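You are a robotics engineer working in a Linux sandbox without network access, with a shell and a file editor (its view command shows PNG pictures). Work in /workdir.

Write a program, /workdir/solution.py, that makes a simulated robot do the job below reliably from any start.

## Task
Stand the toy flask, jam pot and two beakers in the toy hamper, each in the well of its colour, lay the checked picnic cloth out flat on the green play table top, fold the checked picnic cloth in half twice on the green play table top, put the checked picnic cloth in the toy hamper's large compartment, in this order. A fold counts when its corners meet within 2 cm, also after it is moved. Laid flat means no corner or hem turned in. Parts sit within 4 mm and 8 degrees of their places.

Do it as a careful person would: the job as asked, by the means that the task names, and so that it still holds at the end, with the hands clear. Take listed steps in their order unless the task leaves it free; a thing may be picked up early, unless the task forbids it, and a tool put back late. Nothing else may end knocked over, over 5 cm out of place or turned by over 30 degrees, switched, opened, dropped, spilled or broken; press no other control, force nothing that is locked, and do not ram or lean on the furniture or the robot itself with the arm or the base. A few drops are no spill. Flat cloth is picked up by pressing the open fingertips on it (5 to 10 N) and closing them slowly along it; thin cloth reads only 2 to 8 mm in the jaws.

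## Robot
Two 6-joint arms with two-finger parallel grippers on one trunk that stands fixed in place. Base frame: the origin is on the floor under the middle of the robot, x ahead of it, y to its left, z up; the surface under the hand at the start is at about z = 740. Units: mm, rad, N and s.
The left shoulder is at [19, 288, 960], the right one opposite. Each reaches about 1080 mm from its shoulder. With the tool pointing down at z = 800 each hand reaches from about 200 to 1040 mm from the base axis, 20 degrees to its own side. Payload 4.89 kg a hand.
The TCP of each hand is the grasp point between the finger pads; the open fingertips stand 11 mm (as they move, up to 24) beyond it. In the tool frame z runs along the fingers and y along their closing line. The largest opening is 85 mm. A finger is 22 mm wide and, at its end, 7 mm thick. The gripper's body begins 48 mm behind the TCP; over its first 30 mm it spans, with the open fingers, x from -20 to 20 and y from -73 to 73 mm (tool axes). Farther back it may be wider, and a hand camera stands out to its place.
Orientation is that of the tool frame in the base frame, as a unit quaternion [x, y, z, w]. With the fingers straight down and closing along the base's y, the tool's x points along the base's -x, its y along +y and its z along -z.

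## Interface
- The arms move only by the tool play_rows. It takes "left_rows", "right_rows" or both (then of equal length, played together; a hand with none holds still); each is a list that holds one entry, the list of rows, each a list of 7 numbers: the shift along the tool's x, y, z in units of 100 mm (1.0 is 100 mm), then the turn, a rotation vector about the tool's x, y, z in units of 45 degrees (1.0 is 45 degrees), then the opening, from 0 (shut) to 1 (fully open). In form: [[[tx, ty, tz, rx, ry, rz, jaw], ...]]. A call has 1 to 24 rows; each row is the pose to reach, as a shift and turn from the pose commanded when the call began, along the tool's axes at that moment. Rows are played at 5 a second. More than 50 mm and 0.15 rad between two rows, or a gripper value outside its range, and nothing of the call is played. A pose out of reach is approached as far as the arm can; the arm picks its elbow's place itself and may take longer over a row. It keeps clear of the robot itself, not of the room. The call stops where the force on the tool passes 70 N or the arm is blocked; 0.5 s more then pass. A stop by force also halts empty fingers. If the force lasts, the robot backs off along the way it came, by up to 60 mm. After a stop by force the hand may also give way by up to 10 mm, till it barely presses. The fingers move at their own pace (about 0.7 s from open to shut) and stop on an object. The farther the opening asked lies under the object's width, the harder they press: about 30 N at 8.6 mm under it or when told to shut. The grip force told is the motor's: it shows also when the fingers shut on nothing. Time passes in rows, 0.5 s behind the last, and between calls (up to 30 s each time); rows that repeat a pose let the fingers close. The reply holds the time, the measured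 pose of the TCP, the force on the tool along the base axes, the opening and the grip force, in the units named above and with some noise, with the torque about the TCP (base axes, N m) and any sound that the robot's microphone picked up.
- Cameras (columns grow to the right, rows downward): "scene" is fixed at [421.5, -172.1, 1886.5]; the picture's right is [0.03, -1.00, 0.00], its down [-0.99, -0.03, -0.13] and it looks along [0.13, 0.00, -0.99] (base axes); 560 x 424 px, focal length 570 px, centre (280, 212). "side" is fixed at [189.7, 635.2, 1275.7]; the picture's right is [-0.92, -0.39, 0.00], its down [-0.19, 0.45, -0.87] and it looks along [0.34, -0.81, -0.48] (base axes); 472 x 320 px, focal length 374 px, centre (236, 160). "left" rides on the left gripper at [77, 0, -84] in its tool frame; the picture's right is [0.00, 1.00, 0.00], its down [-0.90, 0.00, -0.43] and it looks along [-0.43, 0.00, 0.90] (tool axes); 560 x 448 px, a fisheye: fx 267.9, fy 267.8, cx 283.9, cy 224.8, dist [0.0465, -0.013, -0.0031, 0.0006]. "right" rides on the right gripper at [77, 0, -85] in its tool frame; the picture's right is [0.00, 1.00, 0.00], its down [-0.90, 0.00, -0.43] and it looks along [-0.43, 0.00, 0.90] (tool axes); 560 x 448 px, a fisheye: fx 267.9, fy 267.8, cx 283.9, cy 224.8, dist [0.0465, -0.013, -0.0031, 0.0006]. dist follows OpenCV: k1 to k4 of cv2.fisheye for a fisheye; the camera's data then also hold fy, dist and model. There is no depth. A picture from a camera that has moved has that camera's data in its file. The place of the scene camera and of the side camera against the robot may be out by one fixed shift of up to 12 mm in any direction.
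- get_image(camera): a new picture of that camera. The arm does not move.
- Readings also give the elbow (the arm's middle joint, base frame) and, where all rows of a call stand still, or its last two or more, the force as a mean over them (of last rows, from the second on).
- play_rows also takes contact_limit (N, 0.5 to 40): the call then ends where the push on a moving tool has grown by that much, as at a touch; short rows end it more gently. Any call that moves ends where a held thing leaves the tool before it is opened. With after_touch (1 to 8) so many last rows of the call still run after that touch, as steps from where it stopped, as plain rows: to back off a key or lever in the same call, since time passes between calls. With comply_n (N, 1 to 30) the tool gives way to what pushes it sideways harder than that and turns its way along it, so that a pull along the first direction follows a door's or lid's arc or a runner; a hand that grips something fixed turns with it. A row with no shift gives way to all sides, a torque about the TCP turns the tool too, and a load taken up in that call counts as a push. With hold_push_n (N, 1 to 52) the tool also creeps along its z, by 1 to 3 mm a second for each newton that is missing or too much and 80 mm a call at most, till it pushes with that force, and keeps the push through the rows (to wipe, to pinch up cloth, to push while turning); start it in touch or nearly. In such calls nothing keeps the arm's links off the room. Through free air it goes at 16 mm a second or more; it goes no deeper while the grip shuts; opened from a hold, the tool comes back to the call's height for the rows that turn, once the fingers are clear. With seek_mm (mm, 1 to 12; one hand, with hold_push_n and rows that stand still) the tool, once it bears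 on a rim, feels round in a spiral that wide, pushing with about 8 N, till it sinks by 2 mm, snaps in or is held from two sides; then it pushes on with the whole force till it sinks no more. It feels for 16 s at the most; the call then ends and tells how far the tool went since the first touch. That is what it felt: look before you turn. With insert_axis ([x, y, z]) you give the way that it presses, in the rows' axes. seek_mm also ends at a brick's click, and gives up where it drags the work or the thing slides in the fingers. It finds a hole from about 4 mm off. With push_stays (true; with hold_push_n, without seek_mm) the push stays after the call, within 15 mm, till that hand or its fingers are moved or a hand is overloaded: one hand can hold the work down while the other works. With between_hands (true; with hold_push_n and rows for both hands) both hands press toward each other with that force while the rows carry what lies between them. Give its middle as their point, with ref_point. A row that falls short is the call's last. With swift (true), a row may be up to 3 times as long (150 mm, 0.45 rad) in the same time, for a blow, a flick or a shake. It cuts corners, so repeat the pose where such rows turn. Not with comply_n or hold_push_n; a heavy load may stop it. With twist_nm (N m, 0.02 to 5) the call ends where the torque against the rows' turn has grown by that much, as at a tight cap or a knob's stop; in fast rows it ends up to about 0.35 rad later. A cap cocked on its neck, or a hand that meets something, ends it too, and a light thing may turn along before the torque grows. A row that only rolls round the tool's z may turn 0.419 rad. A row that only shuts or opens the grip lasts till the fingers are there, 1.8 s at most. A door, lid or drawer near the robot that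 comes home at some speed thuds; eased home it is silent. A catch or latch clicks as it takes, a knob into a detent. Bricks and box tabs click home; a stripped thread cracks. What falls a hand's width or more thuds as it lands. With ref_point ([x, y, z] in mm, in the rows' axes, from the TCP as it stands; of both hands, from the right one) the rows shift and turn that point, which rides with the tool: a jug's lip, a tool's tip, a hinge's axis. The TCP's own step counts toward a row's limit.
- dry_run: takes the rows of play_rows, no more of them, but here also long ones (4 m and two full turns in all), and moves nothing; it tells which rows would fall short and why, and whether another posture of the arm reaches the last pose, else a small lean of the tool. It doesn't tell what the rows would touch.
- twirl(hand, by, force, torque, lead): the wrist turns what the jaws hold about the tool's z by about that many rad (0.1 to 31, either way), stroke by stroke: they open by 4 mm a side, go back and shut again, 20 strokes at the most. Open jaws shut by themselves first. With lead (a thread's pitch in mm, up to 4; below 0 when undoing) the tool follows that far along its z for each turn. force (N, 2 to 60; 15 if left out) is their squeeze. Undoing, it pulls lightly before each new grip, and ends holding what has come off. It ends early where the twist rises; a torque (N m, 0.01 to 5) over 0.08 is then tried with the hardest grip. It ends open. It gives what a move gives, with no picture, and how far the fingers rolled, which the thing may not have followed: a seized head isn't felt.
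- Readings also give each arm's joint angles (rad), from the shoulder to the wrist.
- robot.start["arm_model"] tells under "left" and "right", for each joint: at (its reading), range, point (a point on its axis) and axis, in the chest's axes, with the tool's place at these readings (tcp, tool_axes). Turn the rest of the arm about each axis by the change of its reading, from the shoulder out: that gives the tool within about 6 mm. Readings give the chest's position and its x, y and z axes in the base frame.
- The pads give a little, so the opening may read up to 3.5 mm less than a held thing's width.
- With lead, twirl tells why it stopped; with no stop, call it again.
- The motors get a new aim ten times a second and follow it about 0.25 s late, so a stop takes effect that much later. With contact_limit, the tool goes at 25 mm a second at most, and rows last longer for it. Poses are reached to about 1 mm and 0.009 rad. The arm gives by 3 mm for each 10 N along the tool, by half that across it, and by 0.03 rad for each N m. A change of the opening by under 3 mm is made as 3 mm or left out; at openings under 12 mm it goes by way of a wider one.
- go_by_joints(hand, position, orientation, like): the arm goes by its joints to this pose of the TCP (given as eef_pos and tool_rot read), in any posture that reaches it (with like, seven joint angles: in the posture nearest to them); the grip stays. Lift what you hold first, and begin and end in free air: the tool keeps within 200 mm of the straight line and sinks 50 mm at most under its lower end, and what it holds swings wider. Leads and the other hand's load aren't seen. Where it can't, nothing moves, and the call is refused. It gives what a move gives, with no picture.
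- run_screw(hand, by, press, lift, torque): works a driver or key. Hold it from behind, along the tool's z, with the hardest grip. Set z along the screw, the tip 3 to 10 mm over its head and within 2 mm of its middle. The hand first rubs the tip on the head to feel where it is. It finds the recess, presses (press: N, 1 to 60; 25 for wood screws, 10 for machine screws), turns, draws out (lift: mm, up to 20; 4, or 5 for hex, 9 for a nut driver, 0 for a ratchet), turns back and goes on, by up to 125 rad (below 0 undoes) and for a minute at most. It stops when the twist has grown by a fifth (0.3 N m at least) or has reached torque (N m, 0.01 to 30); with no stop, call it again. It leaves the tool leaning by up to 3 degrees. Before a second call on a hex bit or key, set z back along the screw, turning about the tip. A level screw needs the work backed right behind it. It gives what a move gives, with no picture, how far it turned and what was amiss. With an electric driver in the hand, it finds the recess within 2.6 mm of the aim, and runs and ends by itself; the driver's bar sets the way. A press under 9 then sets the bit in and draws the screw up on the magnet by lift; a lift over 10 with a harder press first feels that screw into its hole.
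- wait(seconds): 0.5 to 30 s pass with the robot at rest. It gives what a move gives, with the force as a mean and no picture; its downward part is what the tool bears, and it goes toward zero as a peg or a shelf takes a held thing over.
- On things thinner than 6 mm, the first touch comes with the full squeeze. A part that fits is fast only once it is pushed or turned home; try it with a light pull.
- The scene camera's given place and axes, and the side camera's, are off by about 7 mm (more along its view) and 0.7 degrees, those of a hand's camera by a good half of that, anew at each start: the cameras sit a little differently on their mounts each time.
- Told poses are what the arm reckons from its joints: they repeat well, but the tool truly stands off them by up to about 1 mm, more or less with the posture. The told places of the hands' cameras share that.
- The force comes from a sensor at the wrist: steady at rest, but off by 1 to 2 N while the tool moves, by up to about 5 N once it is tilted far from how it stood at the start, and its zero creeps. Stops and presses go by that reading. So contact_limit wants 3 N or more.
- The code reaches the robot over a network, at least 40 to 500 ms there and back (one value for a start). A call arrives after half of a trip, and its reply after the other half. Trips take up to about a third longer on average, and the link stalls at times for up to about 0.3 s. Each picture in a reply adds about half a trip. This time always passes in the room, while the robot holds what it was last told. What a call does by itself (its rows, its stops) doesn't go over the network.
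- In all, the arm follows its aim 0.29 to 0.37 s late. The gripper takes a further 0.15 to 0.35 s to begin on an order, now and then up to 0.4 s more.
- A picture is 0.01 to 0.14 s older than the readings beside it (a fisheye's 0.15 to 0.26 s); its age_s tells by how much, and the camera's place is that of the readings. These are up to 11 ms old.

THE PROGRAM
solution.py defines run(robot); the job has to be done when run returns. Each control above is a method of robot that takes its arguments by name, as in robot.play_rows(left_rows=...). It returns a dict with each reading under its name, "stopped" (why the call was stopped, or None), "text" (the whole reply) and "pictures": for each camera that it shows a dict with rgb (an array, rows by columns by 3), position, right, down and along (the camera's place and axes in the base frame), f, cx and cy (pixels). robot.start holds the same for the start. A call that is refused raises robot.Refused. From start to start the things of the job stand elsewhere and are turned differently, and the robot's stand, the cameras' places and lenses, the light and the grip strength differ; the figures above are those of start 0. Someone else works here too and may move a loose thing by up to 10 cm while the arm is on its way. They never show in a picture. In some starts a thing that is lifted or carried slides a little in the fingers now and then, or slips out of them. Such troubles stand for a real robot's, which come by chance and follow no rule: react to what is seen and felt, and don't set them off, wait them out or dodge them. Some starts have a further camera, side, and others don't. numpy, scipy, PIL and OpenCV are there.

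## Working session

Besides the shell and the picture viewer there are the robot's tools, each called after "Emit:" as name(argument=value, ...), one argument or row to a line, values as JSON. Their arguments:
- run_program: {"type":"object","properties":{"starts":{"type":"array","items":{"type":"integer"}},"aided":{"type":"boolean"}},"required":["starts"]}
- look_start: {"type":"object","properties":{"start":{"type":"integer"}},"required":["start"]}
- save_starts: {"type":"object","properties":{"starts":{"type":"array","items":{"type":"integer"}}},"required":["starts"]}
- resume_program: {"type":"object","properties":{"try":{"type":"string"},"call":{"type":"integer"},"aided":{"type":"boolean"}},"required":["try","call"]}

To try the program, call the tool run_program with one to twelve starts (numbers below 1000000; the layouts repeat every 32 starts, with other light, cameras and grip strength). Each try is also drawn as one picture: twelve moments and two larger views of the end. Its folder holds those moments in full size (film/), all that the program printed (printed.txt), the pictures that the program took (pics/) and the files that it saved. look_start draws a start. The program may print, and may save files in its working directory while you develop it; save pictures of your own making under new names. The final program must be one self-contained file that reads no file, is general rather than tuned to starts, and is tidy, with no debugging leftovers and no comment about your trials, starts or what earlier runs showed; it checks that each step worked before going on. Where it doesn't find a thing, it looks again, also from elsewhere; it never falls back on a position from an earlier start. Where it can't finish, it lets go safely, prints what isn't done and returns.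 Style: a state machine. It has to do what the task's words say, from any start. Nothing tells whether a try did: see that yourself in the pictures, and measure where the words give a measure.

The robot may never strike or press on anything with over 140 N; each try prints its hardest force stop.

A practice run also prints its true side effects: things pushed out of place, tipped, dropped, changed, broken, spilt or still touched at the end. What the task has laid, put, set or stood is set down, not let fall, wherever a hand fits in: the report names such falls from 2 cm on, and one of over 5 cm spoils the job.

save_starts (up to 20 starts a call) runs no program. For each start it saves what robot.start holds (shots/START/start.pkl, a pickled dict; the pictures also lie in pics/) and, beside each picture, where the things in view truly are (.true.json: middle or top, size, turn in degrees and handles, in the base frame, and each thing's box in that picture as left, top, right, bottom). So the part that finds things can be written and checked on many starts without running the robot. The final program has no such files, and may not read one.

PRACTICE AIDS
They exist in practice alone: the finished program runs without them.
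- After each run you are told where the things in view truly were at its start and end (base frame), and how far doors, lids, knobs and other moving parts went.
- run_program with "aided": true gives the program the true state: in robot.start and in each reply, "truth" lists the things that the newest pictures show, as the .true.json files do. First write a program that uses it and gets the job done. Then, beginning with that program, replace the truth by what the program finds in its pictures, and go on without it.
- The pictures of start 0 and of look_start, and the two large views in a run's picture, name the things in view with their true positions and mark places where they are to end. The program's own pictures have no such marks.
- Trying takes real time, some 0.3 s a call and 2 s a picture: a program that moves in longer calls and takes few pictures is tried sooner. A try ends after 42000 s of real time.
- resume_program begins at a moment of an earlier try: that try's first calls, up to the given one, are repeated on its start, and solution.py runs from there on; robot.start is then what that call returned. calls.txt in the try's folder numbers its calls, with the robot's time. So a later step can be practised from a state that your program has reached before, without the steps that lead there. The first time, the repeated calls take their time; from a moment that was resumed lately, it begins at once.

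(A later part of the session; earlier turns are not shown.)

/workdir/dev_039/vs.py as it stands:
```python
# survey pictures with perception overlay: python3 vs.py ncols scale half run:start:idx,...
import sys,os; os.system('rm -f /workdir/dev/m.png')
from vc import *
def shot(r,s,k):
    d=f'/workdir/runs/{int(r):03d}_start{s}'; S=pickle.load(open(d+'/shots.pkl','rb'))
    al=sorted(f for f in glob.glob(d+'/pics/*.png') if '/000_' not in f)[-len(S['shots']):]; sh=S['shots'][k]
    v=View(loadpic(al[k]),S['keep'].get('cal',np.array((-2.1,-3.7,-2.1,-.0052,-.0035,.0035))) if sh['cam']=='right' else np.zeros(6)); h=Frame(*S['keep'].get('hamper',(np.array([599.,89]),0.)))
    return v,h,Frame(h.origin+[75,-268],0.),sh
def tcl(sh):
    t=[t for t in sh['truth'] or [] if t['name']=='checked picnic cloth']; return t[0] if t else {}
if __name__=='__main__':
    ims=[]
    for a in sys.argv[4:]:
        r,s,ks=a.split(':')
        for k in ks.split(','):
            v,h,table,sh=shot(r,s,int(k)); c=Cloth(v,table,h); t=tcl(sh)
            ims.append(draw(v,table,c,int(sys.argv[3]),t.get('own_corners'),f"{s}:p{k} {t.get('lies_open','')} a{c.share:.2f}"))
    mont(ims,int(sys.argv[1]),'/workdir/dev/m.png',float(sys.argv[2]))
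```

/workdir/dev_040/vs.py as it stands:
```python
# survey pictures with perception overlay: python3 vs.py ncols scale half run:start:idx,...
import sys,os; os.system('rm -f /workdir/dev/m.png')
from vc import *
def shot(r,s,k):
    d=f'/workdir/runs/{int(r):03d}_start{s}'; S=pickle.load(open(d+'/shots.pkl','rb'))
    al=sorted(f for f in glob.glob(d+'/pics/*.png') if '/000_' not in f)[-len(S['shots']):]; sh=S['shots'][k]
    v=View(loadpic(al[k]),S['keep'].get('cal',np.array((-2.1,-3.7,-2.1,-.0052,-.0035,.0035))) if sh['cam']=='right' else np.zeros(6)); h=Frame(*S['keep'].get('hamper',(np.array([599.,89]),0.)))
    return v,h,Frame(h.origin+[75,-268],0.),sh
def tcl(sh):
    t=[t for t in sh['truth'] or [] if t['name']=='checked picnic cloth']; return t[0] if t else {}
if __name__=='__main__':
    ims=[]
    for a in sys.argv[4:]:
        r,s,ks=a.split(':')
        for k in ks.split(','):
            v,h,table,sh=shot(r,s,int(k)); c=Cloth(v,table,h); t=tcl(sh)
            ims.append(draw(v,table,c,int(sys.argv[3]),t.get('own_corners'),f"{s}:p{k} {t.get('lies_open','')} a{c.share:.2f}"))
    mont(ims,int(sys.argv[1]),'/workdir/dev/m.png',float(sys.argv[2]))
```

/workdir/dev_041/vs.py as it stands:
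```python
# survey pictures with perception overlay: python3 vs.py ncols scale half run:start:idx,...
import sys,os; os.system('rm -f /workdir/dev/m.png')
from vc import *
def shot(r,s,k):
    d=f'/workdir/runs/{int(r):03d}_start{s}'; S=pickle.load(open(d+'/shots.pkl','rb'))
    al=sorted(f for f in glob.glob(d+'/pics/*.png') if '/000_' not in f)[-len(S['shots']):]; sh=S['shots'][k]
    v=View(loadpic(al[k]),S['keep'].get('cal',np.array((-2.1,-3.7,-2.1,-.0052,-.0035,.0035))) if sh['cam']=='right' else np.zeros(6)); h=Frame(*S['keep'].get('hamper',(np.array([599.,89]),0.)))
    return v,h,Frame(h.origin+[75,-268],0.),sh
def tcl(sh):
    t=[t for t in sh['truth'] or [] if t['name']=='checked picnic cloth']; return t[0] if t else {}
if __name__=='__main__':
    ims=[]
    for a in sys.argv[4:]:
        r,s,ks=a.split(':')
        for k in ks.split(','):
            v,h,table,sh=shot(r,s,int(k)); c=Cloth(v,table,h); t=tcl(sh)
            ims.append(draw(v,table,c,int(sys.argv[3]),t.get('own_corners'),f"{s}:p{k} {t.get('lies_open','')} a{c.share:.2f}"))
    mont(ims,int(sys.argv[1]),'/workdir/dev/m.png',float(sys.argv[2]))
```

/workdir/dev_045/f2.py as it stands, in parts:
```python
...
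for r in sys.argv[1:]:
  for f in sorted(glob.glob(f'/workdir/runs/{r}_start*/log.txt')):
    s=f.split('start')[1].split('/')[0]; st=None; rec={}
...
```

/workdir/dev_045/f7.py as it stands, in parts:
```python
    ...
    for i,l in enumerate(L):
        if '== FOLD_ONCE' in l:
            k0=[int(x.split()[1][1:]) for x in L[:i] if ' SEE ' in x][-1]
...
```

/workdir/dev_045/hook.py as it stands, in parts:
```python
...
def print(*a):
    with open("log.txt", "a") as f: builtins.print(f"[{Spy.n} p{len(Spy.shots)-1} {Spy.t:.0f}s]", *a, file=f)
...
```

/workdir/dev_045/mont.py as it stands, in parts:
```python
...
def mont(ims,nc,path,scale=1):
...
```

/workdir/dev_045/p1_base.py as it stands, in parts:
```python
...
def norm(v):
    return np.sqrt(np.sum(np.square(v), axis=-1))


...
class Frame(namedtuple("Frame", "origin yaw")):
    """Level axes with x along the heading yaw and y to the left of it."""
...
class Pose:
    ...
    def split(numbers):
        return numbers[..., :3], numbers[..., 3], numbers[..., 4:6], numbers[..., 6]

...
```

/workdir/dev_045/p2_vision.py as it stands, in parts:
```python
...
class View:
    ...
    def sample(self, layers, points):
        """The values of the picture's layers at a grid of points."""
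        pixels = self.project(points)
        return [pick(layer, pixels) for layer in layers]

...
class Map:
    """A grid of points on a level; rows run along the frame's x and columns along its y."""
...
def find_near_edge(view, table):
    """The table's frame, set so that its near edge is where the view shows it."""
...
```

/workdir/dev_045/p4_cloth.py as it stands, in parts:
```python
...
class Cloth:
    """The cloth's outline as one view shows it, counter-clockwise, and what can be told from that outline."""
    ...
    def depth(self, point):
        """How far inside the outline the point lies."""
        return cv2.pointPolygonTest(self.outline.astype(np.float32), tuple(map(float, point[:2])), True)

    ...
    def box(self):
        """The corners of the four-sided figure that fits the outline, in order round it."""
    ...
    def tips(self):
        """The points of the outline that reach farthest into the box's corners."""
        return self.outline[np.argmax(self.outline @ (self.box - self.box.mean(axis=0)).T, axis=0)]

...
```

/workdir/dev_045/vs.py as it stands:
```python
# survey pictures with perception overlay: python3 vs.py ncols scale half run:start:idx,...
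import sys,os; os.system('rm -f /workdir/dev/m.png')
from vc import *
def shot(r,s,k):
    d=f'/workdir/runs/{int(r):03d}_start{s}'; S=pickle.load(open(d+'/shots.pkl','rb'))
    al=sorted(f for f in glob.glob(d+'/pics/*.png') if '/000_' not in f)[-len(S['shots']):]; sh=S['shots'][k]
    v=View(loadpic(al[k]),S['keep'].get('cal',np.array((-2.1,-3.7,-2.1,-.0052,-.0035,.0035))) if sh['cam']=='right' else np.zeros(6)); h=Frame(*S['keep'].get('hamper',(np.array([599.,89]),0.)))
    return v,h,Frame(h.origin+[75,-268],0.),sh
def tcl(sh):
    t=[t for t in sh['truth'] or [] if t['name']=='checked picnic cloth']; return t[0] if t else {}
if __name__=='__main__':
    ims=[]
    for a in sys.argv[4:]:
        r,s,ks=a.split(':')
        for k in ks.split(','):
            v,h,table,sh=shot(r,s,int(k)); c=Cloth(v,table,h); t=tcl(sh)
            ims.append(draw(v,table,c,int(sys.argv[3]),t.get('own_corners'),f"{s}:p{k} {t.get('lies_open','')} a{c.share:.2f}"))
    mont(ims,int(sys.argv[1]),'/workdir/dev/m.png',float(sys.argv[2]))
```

```bash
cd /workdir/dev; python3 f7.py 045 | head -14; grep -h -A3 "oblique" ../runs/045_start255/log.txt | cut -c1-200; grep -h "SEE\|slide" ../runs/045_start255/log.txt | sed -n '16,24p' | cut -c1-220;  grep -h "SEE\|slide" ../runs/045_start252/log.txt | tail -12 | cut -c1-220; python3 vs.py 4 1.0 190 045:255:57,60,63,66 045:252:77,80,83,97 045:248:55,58,61,74
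```

```text
  29 045:234:74   near short  4.0 off  9 z 18 | far short  3.0 off  3 z  1 | d   7  20  20
  20 045:248:55   near short  4.4 off 16 z  1 | far short  4.3 off  7 z  1 | d   4  20   1
  19 045:252:77   near short  4.9 off  4 z  9 | far short  5.4 off  4 z  1 | d  -4 -16  10
  17 045:234:49   near short  3.8 off  9 z  6 | far short  4.1 off  6 z  3 | d   3 -15   8
  15 045:247:89   near short  7.1 off  8 z  8 | far short  3.2 off  4 z  1 | d   6  11   9
  13 045:255:57   near short  5.0 off  4 z  1 | far short  3.5 off  5 z  1 | d  -1 -13  -3
  13 045:252:77   near short -0.4 off  4 z  7 | far short  4.6 off 11 z 11 | d  -1 -11   7
  12 045:244:81   near short  0.4 off  3 z  7 | far short  2.0 off  3 z  7 | d   1  -6  10
  11 045:255:57   near short  5.6 off  3 z  1 | far short  5.1 off  3 z  1 | d  -4 -10   0
  10 045:244:81   near short  6.1 off  6 z  1 | far short  2.2 off  3 z  3 | d   1 -10   2
   9 045:248:55   near short  6.3 off  7 z  1 | far short  3.1 off  3 z  1 | d  -9   2   0
   8 045:241:42   near short  8.6 off 14 z  2 | far short  3.4 off  4 z  1 | d   7   2   3
   8 045:247:89   near short  3.7 off  3 z  1 | far short  7.1 off 10 z  6 | d  -5   5   3
   8 045:271:85   near short  4.6 off  6 z  2 | far short  1.7 off  2 z  1 | d   0   7   3
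[214 p58 484s] oblique
[218 p59 498s] pinched [11.2, 11.2] [('l', 2.5, 2.3, 0.0), ('r', 2.5, 2.2, 0.0)]
[224 p60 516s] SEE 555,-463,1 556,-177,2 557,-164,5 559,-453,1 open 0.53 top 12 share 0.53 True [302. 149. 299. 145.] unev 4.1
[224 p60 516s] SPREAD 13 True
[224 p60 516s] SEE 555,-463,1 556,-177,2 557,-164,5 559,-453,1 open 0.53 top 12 share 0.53 True [302. 149. 299. 145.] unev 4.1
[226 p61 518s] slide [-87.7   0. ] [ 41.  -27.2] 1.57 ['0 0 0 0 1 1', '0 0 0 0 0 0']
[233 p63 543s] SEE 732,-356,2 456,-326,2 438,-359,3 724,-354,1 open 0.52 top 13 share 0.53 True [146. 300. 147. 301.] unev 3.8
[233 p63 543s] slide [-119.3    0. ] [26.2 -0. ] 0.03 ['0 0', '1 1']
[239 p65 560s] SEE 706,-360,2 434,-325,2 412,-356,0 699,-358,1 open 0.51 top 13 share 0.53 False [298. 148. 299. 147.] unev 7.8
[241 p66 562s] SEE 706,-360,2 434,-325,2 412,-356,0 699,-358,1 open 0.51 top 13 share 0.53 True [297. 148. 299. 147.] unev 7.2
[272 p77 616s] SEE 698,-362,1 612,-260,3 699,-360,2 691,-360,1 open 0.26 top 19 share 0.28 True [148. 151. 153. 155.] unev 4.6
[274 p78 618s] slide [-162.8    0. ] [120.3   1.5] -0.05 ['0 0']
[280 p80 632s] SEE 584,-360,1 492,-263,4 585,-358,2 577,-358,1 open 0.26 top 17 share 0.28 True [147. 150. 153. 155.] unev 4.6
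[287 p77 840s] SEE 751,-68,1 739,-354,11 452,-358,7 464,-74,9 open 0.98 top 11 share 1.02 True [292. 296. 294. 288.] unev 5.7
[300 p80 885s] SEE 560,-56,2 555,-349,1 554,-360,8 556,-72,12 open 0.5 top 13 share 0.54 True [300. 152. 295. 150.] unev 7.6
[302 p81 888s] slide [-89.3 -20. ] [139.6  -5.1] -1.56 ['0 0 0 0 0 0', '0 0 0 0 0 0']
[309 p83 918s] SEE 641,-136,2 348,-132,1 336,-130,8 625,-132,12 open 0.52 top 14 share 0.54 True [148. 301. 149. 301.] unev 6.0
[309 p83 918s] slide [-118.9  -17.3] [31.1  0.1] 0.03 ['0 0', '0 0']
[315 p85 938s] SEE 614,-140,2 322,-126,0 309,-125,5 597,-136,12 open 0.51 top 14 share 0.54 False [299. 149. 302. 148.] unev 6.2
[317 p86 940s] SEE 614,-140,2 322,-126,0 309,-125,5 597,-136,12 open 0.51 top 14 share 0.54 True [301. 149. 302. 149.] unev 5.8
[348 p97 1008s] SEE 607,-137,2 603,-142,14 614,-137,5 594,-133,8 open 0.26 top 21 share 0.27 True [151. 149. 152. 151.] unev 3.9
[350 p98 1011s] slide [-163.1    0. ] [131.1 -27.9] 0.08 ['0 0']
[356 p100 1029s] SEE 484,-113,2 479,-118,14 491,-114,5 471,-108,8 open 0.27 top 21 share 0.27 True [151. 149. 153. 150.] unev 4.1
[356 p100 1029s] slide [-203.2    1.1] [43.1  0.1] 0.0 ['0 0']
[362 p102 1043s] SEE 443,-113,2 438,-118,14 450,-114,5 430,-109,8 open 0.26 top 14 share 0.25 True [130. 153. 138. 150.] unev 8.8
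```

View /workdir/dev/m.png

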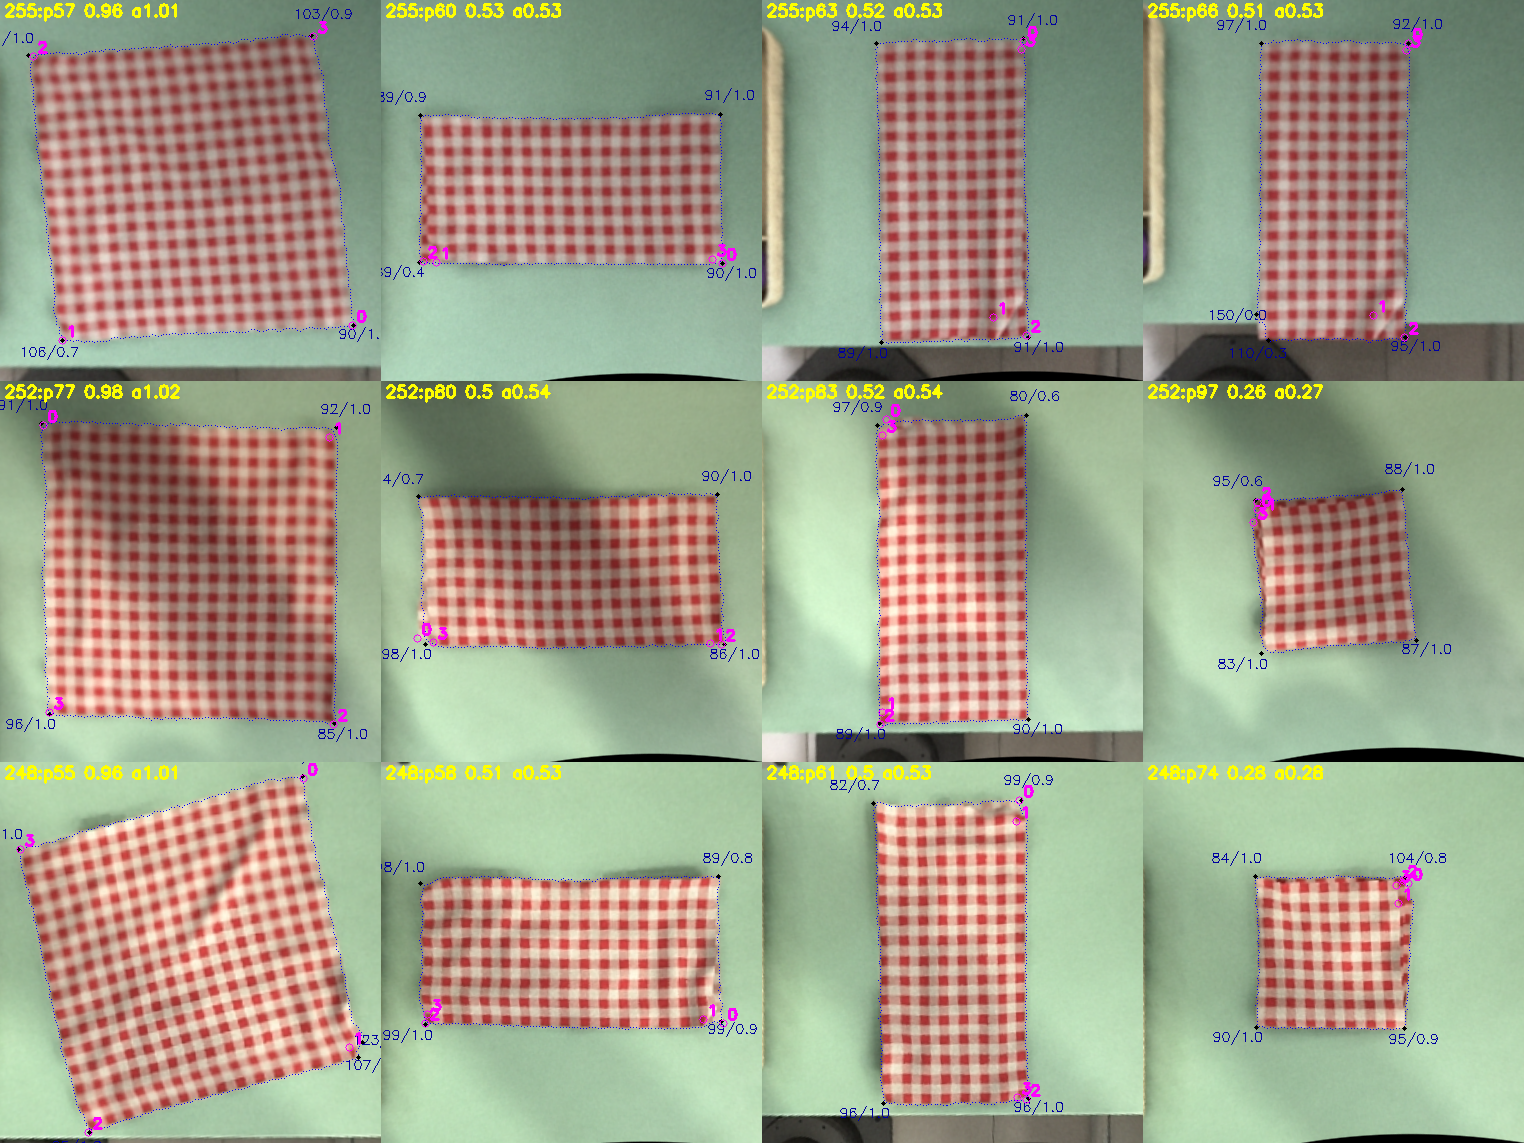

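```bash
cd /workdir/dev; cat vs.py | head -40; cat > ob.py <<'E'
import sys,re; A=sys.argv[1:]; sys.argv=sys.argv[:1]
from vs import *
ims=[]
for f in sorted(glob.glob(f'/workdir/runs/045_start*/log.txt')):
    s=f.split('start')[1].split('/')[0]; L=open(f).read().split('\n')
    for i,l in enumerate(L):
        if 'oblique' in l:
            k=int(l.split()[1][1:]); v,h,table,sh=shot('045',s,k); v0=shot('045',s,k-1)[0]; table=find_near_edge(v0,table); c0=Cloth(v0,table,h); c=Cloth(v,table,h); C=np.array(tcl(sh)['own_corners'])
            row=[]
            for p in C[np.argsort(C[:,0])][:2]:
                g=Map(Frame(p[:2],0.),(45,45),.75,742); pair=[]
                for vv,cc in ((v0,c0),(v,c)):
                    im=np.clip(vv.sample([vv.rgb],g.points)[0],0,255).astype(np.uint8)[::-1,::-1].copy(); pair.append(im)
                j=norm(c0.box-p[:2]).argmin(); t1=c.tips[norm(c.tips-p[:2]).argmin()]
                cv2.putText(pair[0],'%s z%d'%(s,p[2]-740),(2,11),0,.42,(0,0,255),1); row.append(np.vstack(pair))
                near=norm(c0.outline-c0.tips[j])<25
                print(s,k,'z%2d'%(p[2]-740),'short %.1f obl %.1f'%(-c0.depth(c0.box[j]),-c.depth(c.box[norm(c.box-p[:2]).argmin()])),'tip',(t1-c0.tips[j]).round(),'cam',(v.position-p).round(),(v0.position-p).round())
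            ims.append(np.hstack(row))
mont(ims,5,'/workdir/dev/m.png',1.3)
E
python3 ob.py
```

```text
# survey pictures with perception overlay: python3 vs.py ncols scale half run:start:idx,...
import sys,os; os.system('rm -f /workdir/dev/m.png')
from vc import *
def shot(r,s,k):
    d=f'/workdir/runs/{int(r):03d}_start{s}'; S=pickle.load(open(d+'/shots.pkl','rb'))
    al=sorted(f for f in glob.glob(d+'/pics/*.png') if '/000_' not in f)[-len(S['shots']):]; sh=S['shots'][k]
    v=View(loadpic(al[k]),S['keep'].get('cal',np.array((-2.1,-3.7,-2.1,-.0052,-.0035,.0035))) if sh['cam']=='right' else np.zeros(6)); h=Frame(*S['keep'].get('hamper',(np.array([599.,89]),0.)))
    return v,h,Frame(h.origin+[75,-268],0.),sh
def tcl(sh):
    t=[t for t in sh['truth'] or [] if t['name']=='checked picnic cloth']; return t[0] if t else {}
if __name__=='__main__':
    ims=[]
    for a in sys.argv[4:]:
        r,s,ks=a.split(':')
        for k in ks.split(','):
            v,h,table,sh=shot(r,s,int(k)); c=Cloth(v,table,h); t=tcl(sh)
            ims.append(draw(v,table,c,int(sys.argv[3]),t.get('own_corners'),f"{s}:p{k} {t.get('lies_open','')} a{c.share:.2f}"))
    mont(ims,int(sys.argv[1]),'/workdir/dev/m.png',float(sys.argv[2]))
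231 67 z 2 short 5.0 obl 0.8 tip [-2.  1.] cam [-183.  132.  302.] [ 40.  94. 431.]
231 67 z 1 short 6.1 obl 0.6 tip [ -4. -21.] cam [-201. -157.  303.] [  22. -195.  432.]
234 50 z 1 short -0.2 obl 1.4 tip [ 0. -2.] cam [-158.  116.  305.] [136. 111. 439.]
234 50 z 6 short 3.8 obl 14.1 tip [ -7. -47.] cam [-229. -157.  300.] [  65. -162.  434.]
234 75 z 1 short 0.5 obl 2.2 tip [  5. -10.] cam [-190. -131.  306.] [ 104. -138.  438.]
234 75 z18 short 4.0 obl -1.9 tip [ 2. 10.] cam [-203.  144.  289.] [ 91. 137. 421.]
235 41 z 4 short 4.7 obl 1.7 tip [ 1. -7.] cam [-195. -136.  306.] [  98. -146.  439.]
235 41 z 4 short -0.5 obl 0.3 tip [ 3. 34.] cam [-199.  151.  306.] [ 94. 141. 439.]
239 58 z 9 short 3.9 obl 1.7 tip [ 5. -3.] cam [-186.  133.  303.] [ 65. 125. 430.]
239 58 z 1 short 3.8 obl 3.4 tip [ -6. -14.] cam [-205. -154.  311.] [  46. -162.  438.]
240 45 z 1 short 5.9 obl -0.9 tip [-2.  0.] cam [-191. -142.  295.] [ 103. -145.  429.]
240 45 z 6 short 4.3 obl 2.7 tip [-4. 10.] cam [-204.  146.  290.] [ 90. 143. 424.]
241 43 z 3 short 5.5 obl 3.1 tip [-1. -9.] cam [-193. -145.  293.] [ 100. -148.  428.]
241 43 z 2 short 8.6 obl 2.1 tip [-5. 17.] cam [-205.  145.  294.] [ 88. 142. 429.]
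244 82 z 1 short 6.1 obl 2.9 tip [ -0. -10.] cam [-191. -138.  301.] [ 129. -166.  437.]
244 82 z 7 short 0.4 obl 0.6 tip [-3. 36.] cam [-198.  156.  295.] [122. 128. 431.]
247 90 z 1 short 3.7 obl 0.7 tip [-4. -4.] cam [-191. -147.  304.] [ 103. -153.  436.]
247 90 z 8 short 7.1 obl 2.0 tip [-1.  4.] cam [-196.  140.  297.] [ 98. 134. 429.]
248 56 z 1 short 6.3 obl 6.1 tip [0. 3.] cam [-58. -95. 359.] [ 133. -100.  440.]
248 56 z 1 short 4.4 obl 73.5 tip [-18.  64.] cam [-143.  166.  359.] [ 48. 161. 440.]
252 78 z 7 short -0.4 obl -0.1 tip [3. 2.] cam [-184.  145.  291.] [111. 142. 426.]
252 78 z 9 short 4.9 obl 0.3 tip [-3. -5.] cam [-196. -139.  289.] [  99. -142.  424.]
255 58 z 1 short 5.0 obl -2.0 tip [-0.  1.] cam [-189. -125.  304.] [ 106. -128.  438.]
255 58 z 1 short 5.6 obl 2.2 tip [-6. 55.] cam [-204.  165.  304.] [ 91. 162. 438.]
271 86 z 4 short 3.5 obl 0.2 tip [-2. -2.] cam [-188. -130.  308.] [  61. -140.  435.]
271 86 z 2 short 4.6 obl 6.1 tip [-5. 30.] cam [-210.  159.  310.] [ 39. 149. 437.]
```

View /workdir/dev/m.png

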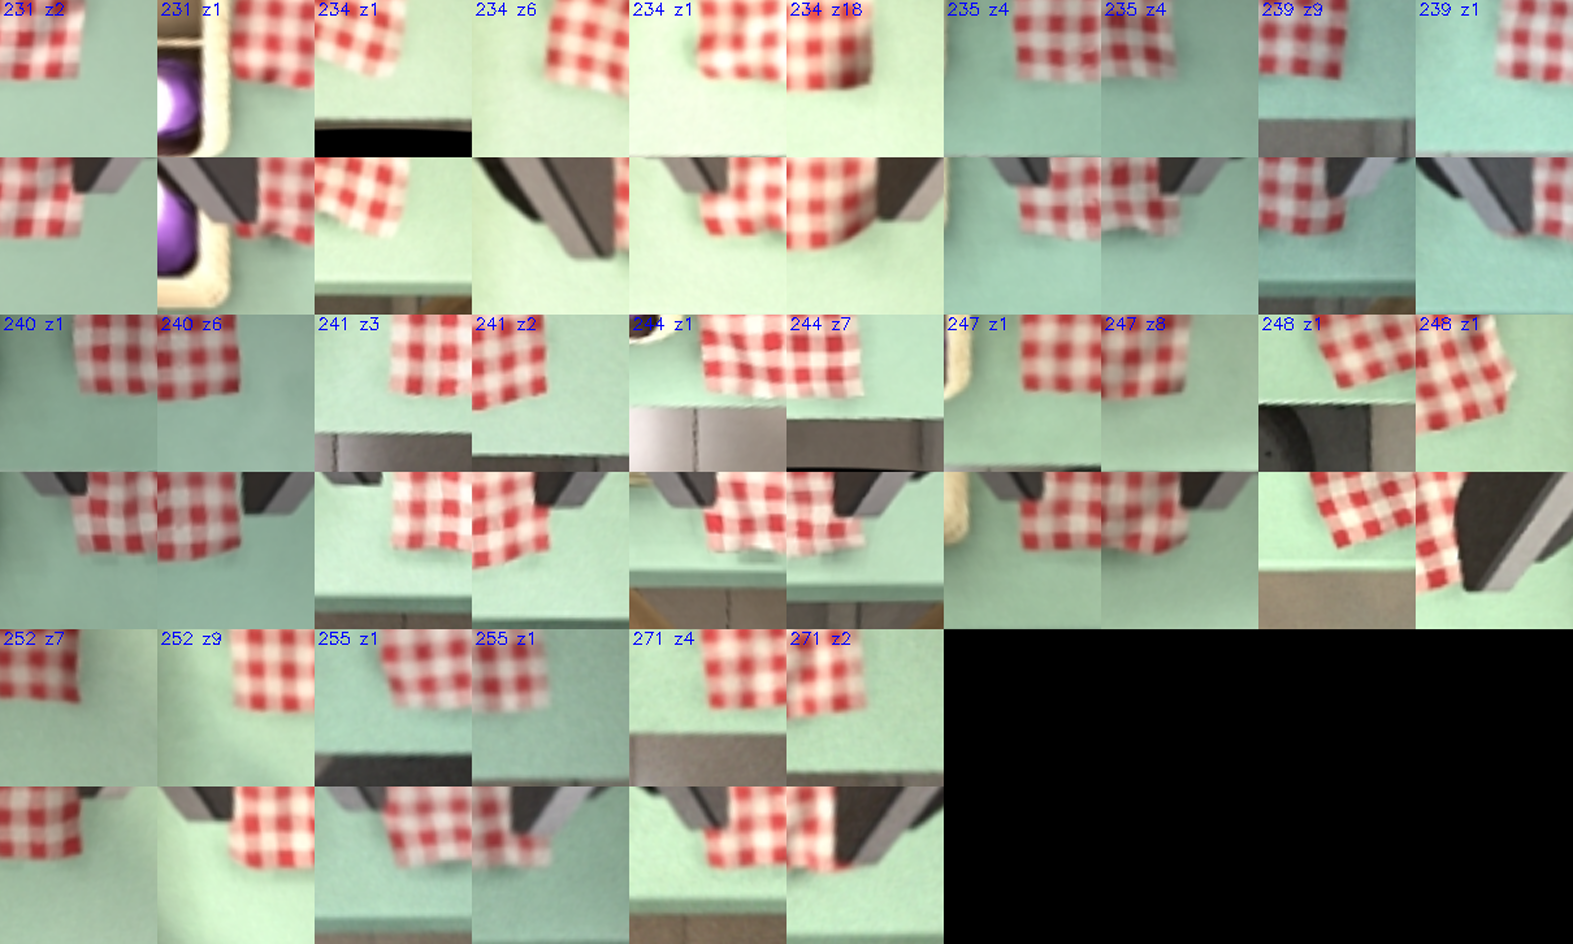

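```bash
cd /workdir/dev; sed -n 1,134p p2_vision.py | sed -n 1,95p; cat > tx.py <<'E'
import sys,re; A=sys.argv[1:]; sys.argv=sys.argv[:1]
from vs import *
ims=[]
for r in A:
  for f in sorted(glob.glob(f'/workdir/runs/{r}_start*/log.txt')):
    s=f.split('start')[1].split('/')[0]; L=open(f).read().split('\n')
    for i,l in enumerate(L):
        if '== FOLD_ONCE' in l:
            k=[int(x.split()[1][1:]) for x in L[:i] if ' SEE ' in x][-1]
            v,h,table,sh=shot(r,s,k); C=np.array(tcl(sh)['own_corners'])
            u=np.linspace(-.05,1.05,320); U,V=np.meshgrid(u,u)
            P=(C[0]*((1-U)*(1-V))[...,None]+C[1]*(U*(1-V))[...,None]+C[2]*(U*V)[...,None]+C[3]*((1-U)*V)[...,None]); P[...,2]=741.5
            im=np.clip(v.sample([v.rgb],P)[0],0,255).astype(np.uint8)
            if C[:,2].max()<745:
                cv2.putText(im,s+' %d'%np.sign(np.cross(C[1]-C[0],C[3]-C[0])[2]),(2,11),0,.42,(0,0,255),1); ims.append(im); print(s,norm(np.roll(C,1,0)-C).round())
mont(ims[:8],4,'/workdir/dev/m.png',1.2)
E
python3 tx.py 041 043 044 045
```

```text
# ---------------------------------------------------------------------------------------- pictures

TABLE_CHROMA = np.array([-0.20, -0.14])
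OWN_FINGERS = np.array([(0, 448), (70, 328), (125, 322), (165, 266), (206, 266), (206, 335), (188, 355), (215, 392),
                        (353, 392), (380, 355), (362, 335), (362, 266), (403, 266), (443, 322), (498, 328), (560, 440),
                        (560, 448)], np.int32)


def pick(layer, pixels, blend=cv2.INTER_LINEAR):
    """The layer's values at a row or a grid of pixels."""
    if not pixels.size:
        return np.zeros(pixels.shape[:-1] + layer.shape[2:])
    values = cv2.remap(np.asarray(layer, np.float32), pixels.reshape(len(pixels), -1, 2).astype(np.float32), None, blend)
    return values.reshape(pixels.shape[:-1] + layer.shape[2:])


class View:
    """One picture with its camera. Colours are judged against the table's green, which shows the cast."""

    def __init__(self, picture, mount_error):
        self.picture = picture
        self.fisheye = picture.get("model") == "fisheye"
        self.focal = np.array([picture["f"], picture.get("fy", picture["f"])])
        self.middle = np.array([picture["cx"], picture["cy"]]) - 0.5
        self.remount(mount_error)
        self.rgb = np.asarray(picture["rgb"], np.float32)
        self.log = np.log(cv2.GaussianBlur(self.rgb, (0, 0), 0.7) + 4)
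        red, blue = self.log[..., 0] - self.log[..., 1], self.log[..., 2] - self.log[..., 1]
        self.green = (red + blue < -0.17) & (red < -0.02) & (blue < -0.02)
        cast = [np.median(c[self.green]) for c in (red, blue)] - TABLE_CHROMA if self.green.sum() > 2000 else (0, 0)
        self.red, self.blue = red - np.float32(cast[0]), blue - np.float32(cast[1])
        self.white = ramp(self.red + self.blue, -0.22, -0.12) * ramp(-np.hypot(self.red, self.blue), -0.36, -0.24)
        self.clear = np.ones(red.shape, np.float32)
        if self.fisheye:
            self.clear = cv2.circle(0 * self.clear, tuple(int(c) for c in self.middle), 290, 1, -1)
            cv2.fillPoly(self.clear, [OWN_FINGERS], 0)

    def remount(self, error):
        """Corrects the camera's told place by a shift and a turn in its own axes."""
        axes = np.column_stack([self.picture[name] for name in ("right", "down", "along")])
        self.position = np.asarray(self.picture["position"]) + axes @ error[:3]
        self.axes = axes @ turn(error[3:])

    def bend(self, angle):
        return np.polyval([*self.picture["dist"][::-1], 1.0], angle ** 2)

    def project(self, points):
        seen = (np.asarray(points, float) - self.position) @ self.axes
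        if not self.fisheye:
            return self.middle + self.focal * seen[..., :2] / np.maximum(seen[..., 2:], 1.0)
        angle = np.arctan2(norm(seen[..., :2]), seen[..., 2])
        return self.middle + self.focal * unit(seen[..., :2]) * (angle * self.bend(np.minimum(angle, 1.4)))[..., None]

    def on_level(self, pixels, z):
        """The points at height z that the pixels show."""
        flat = (np.asarray(pixels, float) - self.middle) / self.focal
        if self.fisheye:
            angle = norm(flat)
            for _ in range(6):
                angle = norm(flat) / self.bend(angle)
            flat = unit(flat) * np.tan(np.minimum(angle, 1.5))[..., None]
        rays = at(flat, 1.0) @ self.axes.T
        return self.position + rays * ((z - self.position[2]) / np.minimum(rays[..., 2:], -1e-3))

    def sample(self, layers, points):
        """The values of the picture's layers at a grid of points."""
        pixels = self.project(points)
        return [pick(layer, pixels) for layer in layers]

    def colour(self, name):
        """How surely, from 0 to 1, each pixel has the named colour."""
        red, blue = self.red, self.blue
        if name == "blue":
            return ramp(blue - red, 0.25, 0.55) * ramp(-red, 0.05, 0.15) * ramp(blue, 0.0, 0.15)
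        if name == "yellow":
            return ramp(-blue, 0.33, 0.55) * ramp(red, -0.08, 0.0)
        if name == "purple":
            return ramp(blue, 0.1, 0.3) * ramp(red, -0.02, 0.06) * ramp(blue - red, 0.0, 0.08)
        if name == "straw":
            return ramp(red, -0.08, -0.02) * ramp(red, 0.35, 0.25) * ramp(-blue, 0.07, 0.14) * ramp(-blue, 0.6, 0.45)
        if name == "pink":
            return ramp(red, 0.05, 0.25) * ramp(blue - 0.22 * red, -0.02, 0.04) * ramp(red - blue, -0.04, 0.04)
        return ramp(red, 0.25, 0.45) * ramp(0.22 * red - np.abs(blue), -0.02, 0.04)


class Map:
    """A grid of points on a level; rows run along the frame's x and columns along its y."""

    def __init__(self, frame, half, pitch, z=TABLE_Z):
        self.frame, self.half, self.pitch = frame, np.asarray(half, float), pitch
        x, y = (np.arange(-h, h + pitch / 2, pitch) for h in self.half)
        self.points = at(frame.world(np.stack(np.meshgrid(x, y, indexing="ij"), axis=-1)), z)

    def world(self, cells):
62 [290. 292. 287. 288.]
67 [287. 289. 288. 292.]
67 [284. 286. 287. 292.]
69 [288. 290. 289. 293.]
98 [296. 291. 290. 287.]
130 [296. 290. 283. 293.]
130 [286. 287. 290. 285.]
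140 [291. 288. 284. 294.]
175 [292. 294. 280. 295.]
94 [291. 285. 294. 289.]
97 [289. 290. 291. 293.]
99 [289. 281. 294. 294.]
152 [289. 289. 294. 290.]
162 [290. 293. 288. 290.]
163 [291. 290. 289. 291.]
169 [293. 295. 294. 292.]
190 [290. 286. 292. 287.]
206 [296. 270. 288. 291.]
231 [293. 286. 290. 291.]
248 [292. 273. 274. 291.]
255 [292. 290. 285. 281.]
```

View /workdir/dev/m.png

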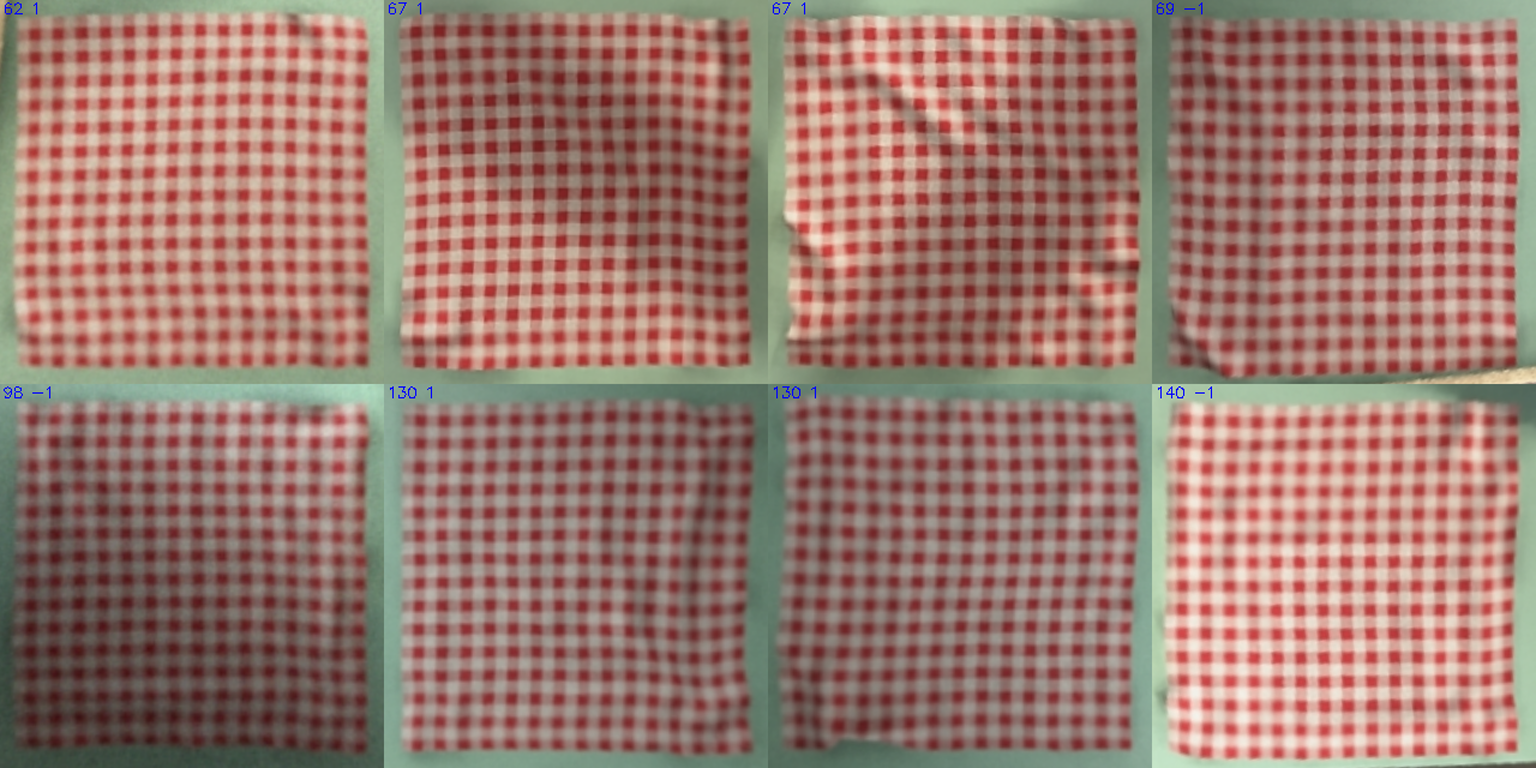

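```bash
cd /workdir; ls; wc -l dev/p*.py dev/hook.py; cat dev/b.sh dev/lim.py
```

```text
__pycache__
dev
dev_017
dev_028
dev_032
dev_035
dev_038
dev_039
dev_040
dev_041
dev_043
dev_044
dev_045
pics
runs
shots
solution.py
start0
   309 dev/p1_base.py
   134 dev/p2_vision.py
   182 dev/p3_toys.py
   198 dev/p4_cloth.py
   463 dev/p5_plan.py
   903 dev/p6_job.py
    15 dev/pk.py
    11 dev/pp.py
    13 dev/pz.py
    48 dev/hook.py
  2276 total
cd /workdir/dev; cat p1_base.py p2_vision.py p3_toys.py p4_cloth.py p5_plan.py p6_job.py $1 hook.py > ../solution.py; python3 -m py_compile ../solution.py

def _see(self, plain=Job.see_cloth):
    state = plain(self)
    if state in (State.LAY_FLAT, State.SMOOTH, State.UNCURL) and Spy.t > (1100 if state is State.LAY_FLAT else 1150) or Spy.t > 1450: return State.DONE
    return state
Job.see_cloth = _see
def _folded(self, cloth, folds, plain=Job.is_folded):
    ok, c = plain(self, cloth, folds), TC()
    if c is not None:
        D = norm(c[:, None] - c); print("SPREAD %.0f" % (D.max() if folds == 2 else min(max(D[0, 1], D[2, 3]), max(D[0, 3], D[1, 2]))), ok)
    return ok
Job.is_folded = _folded
```

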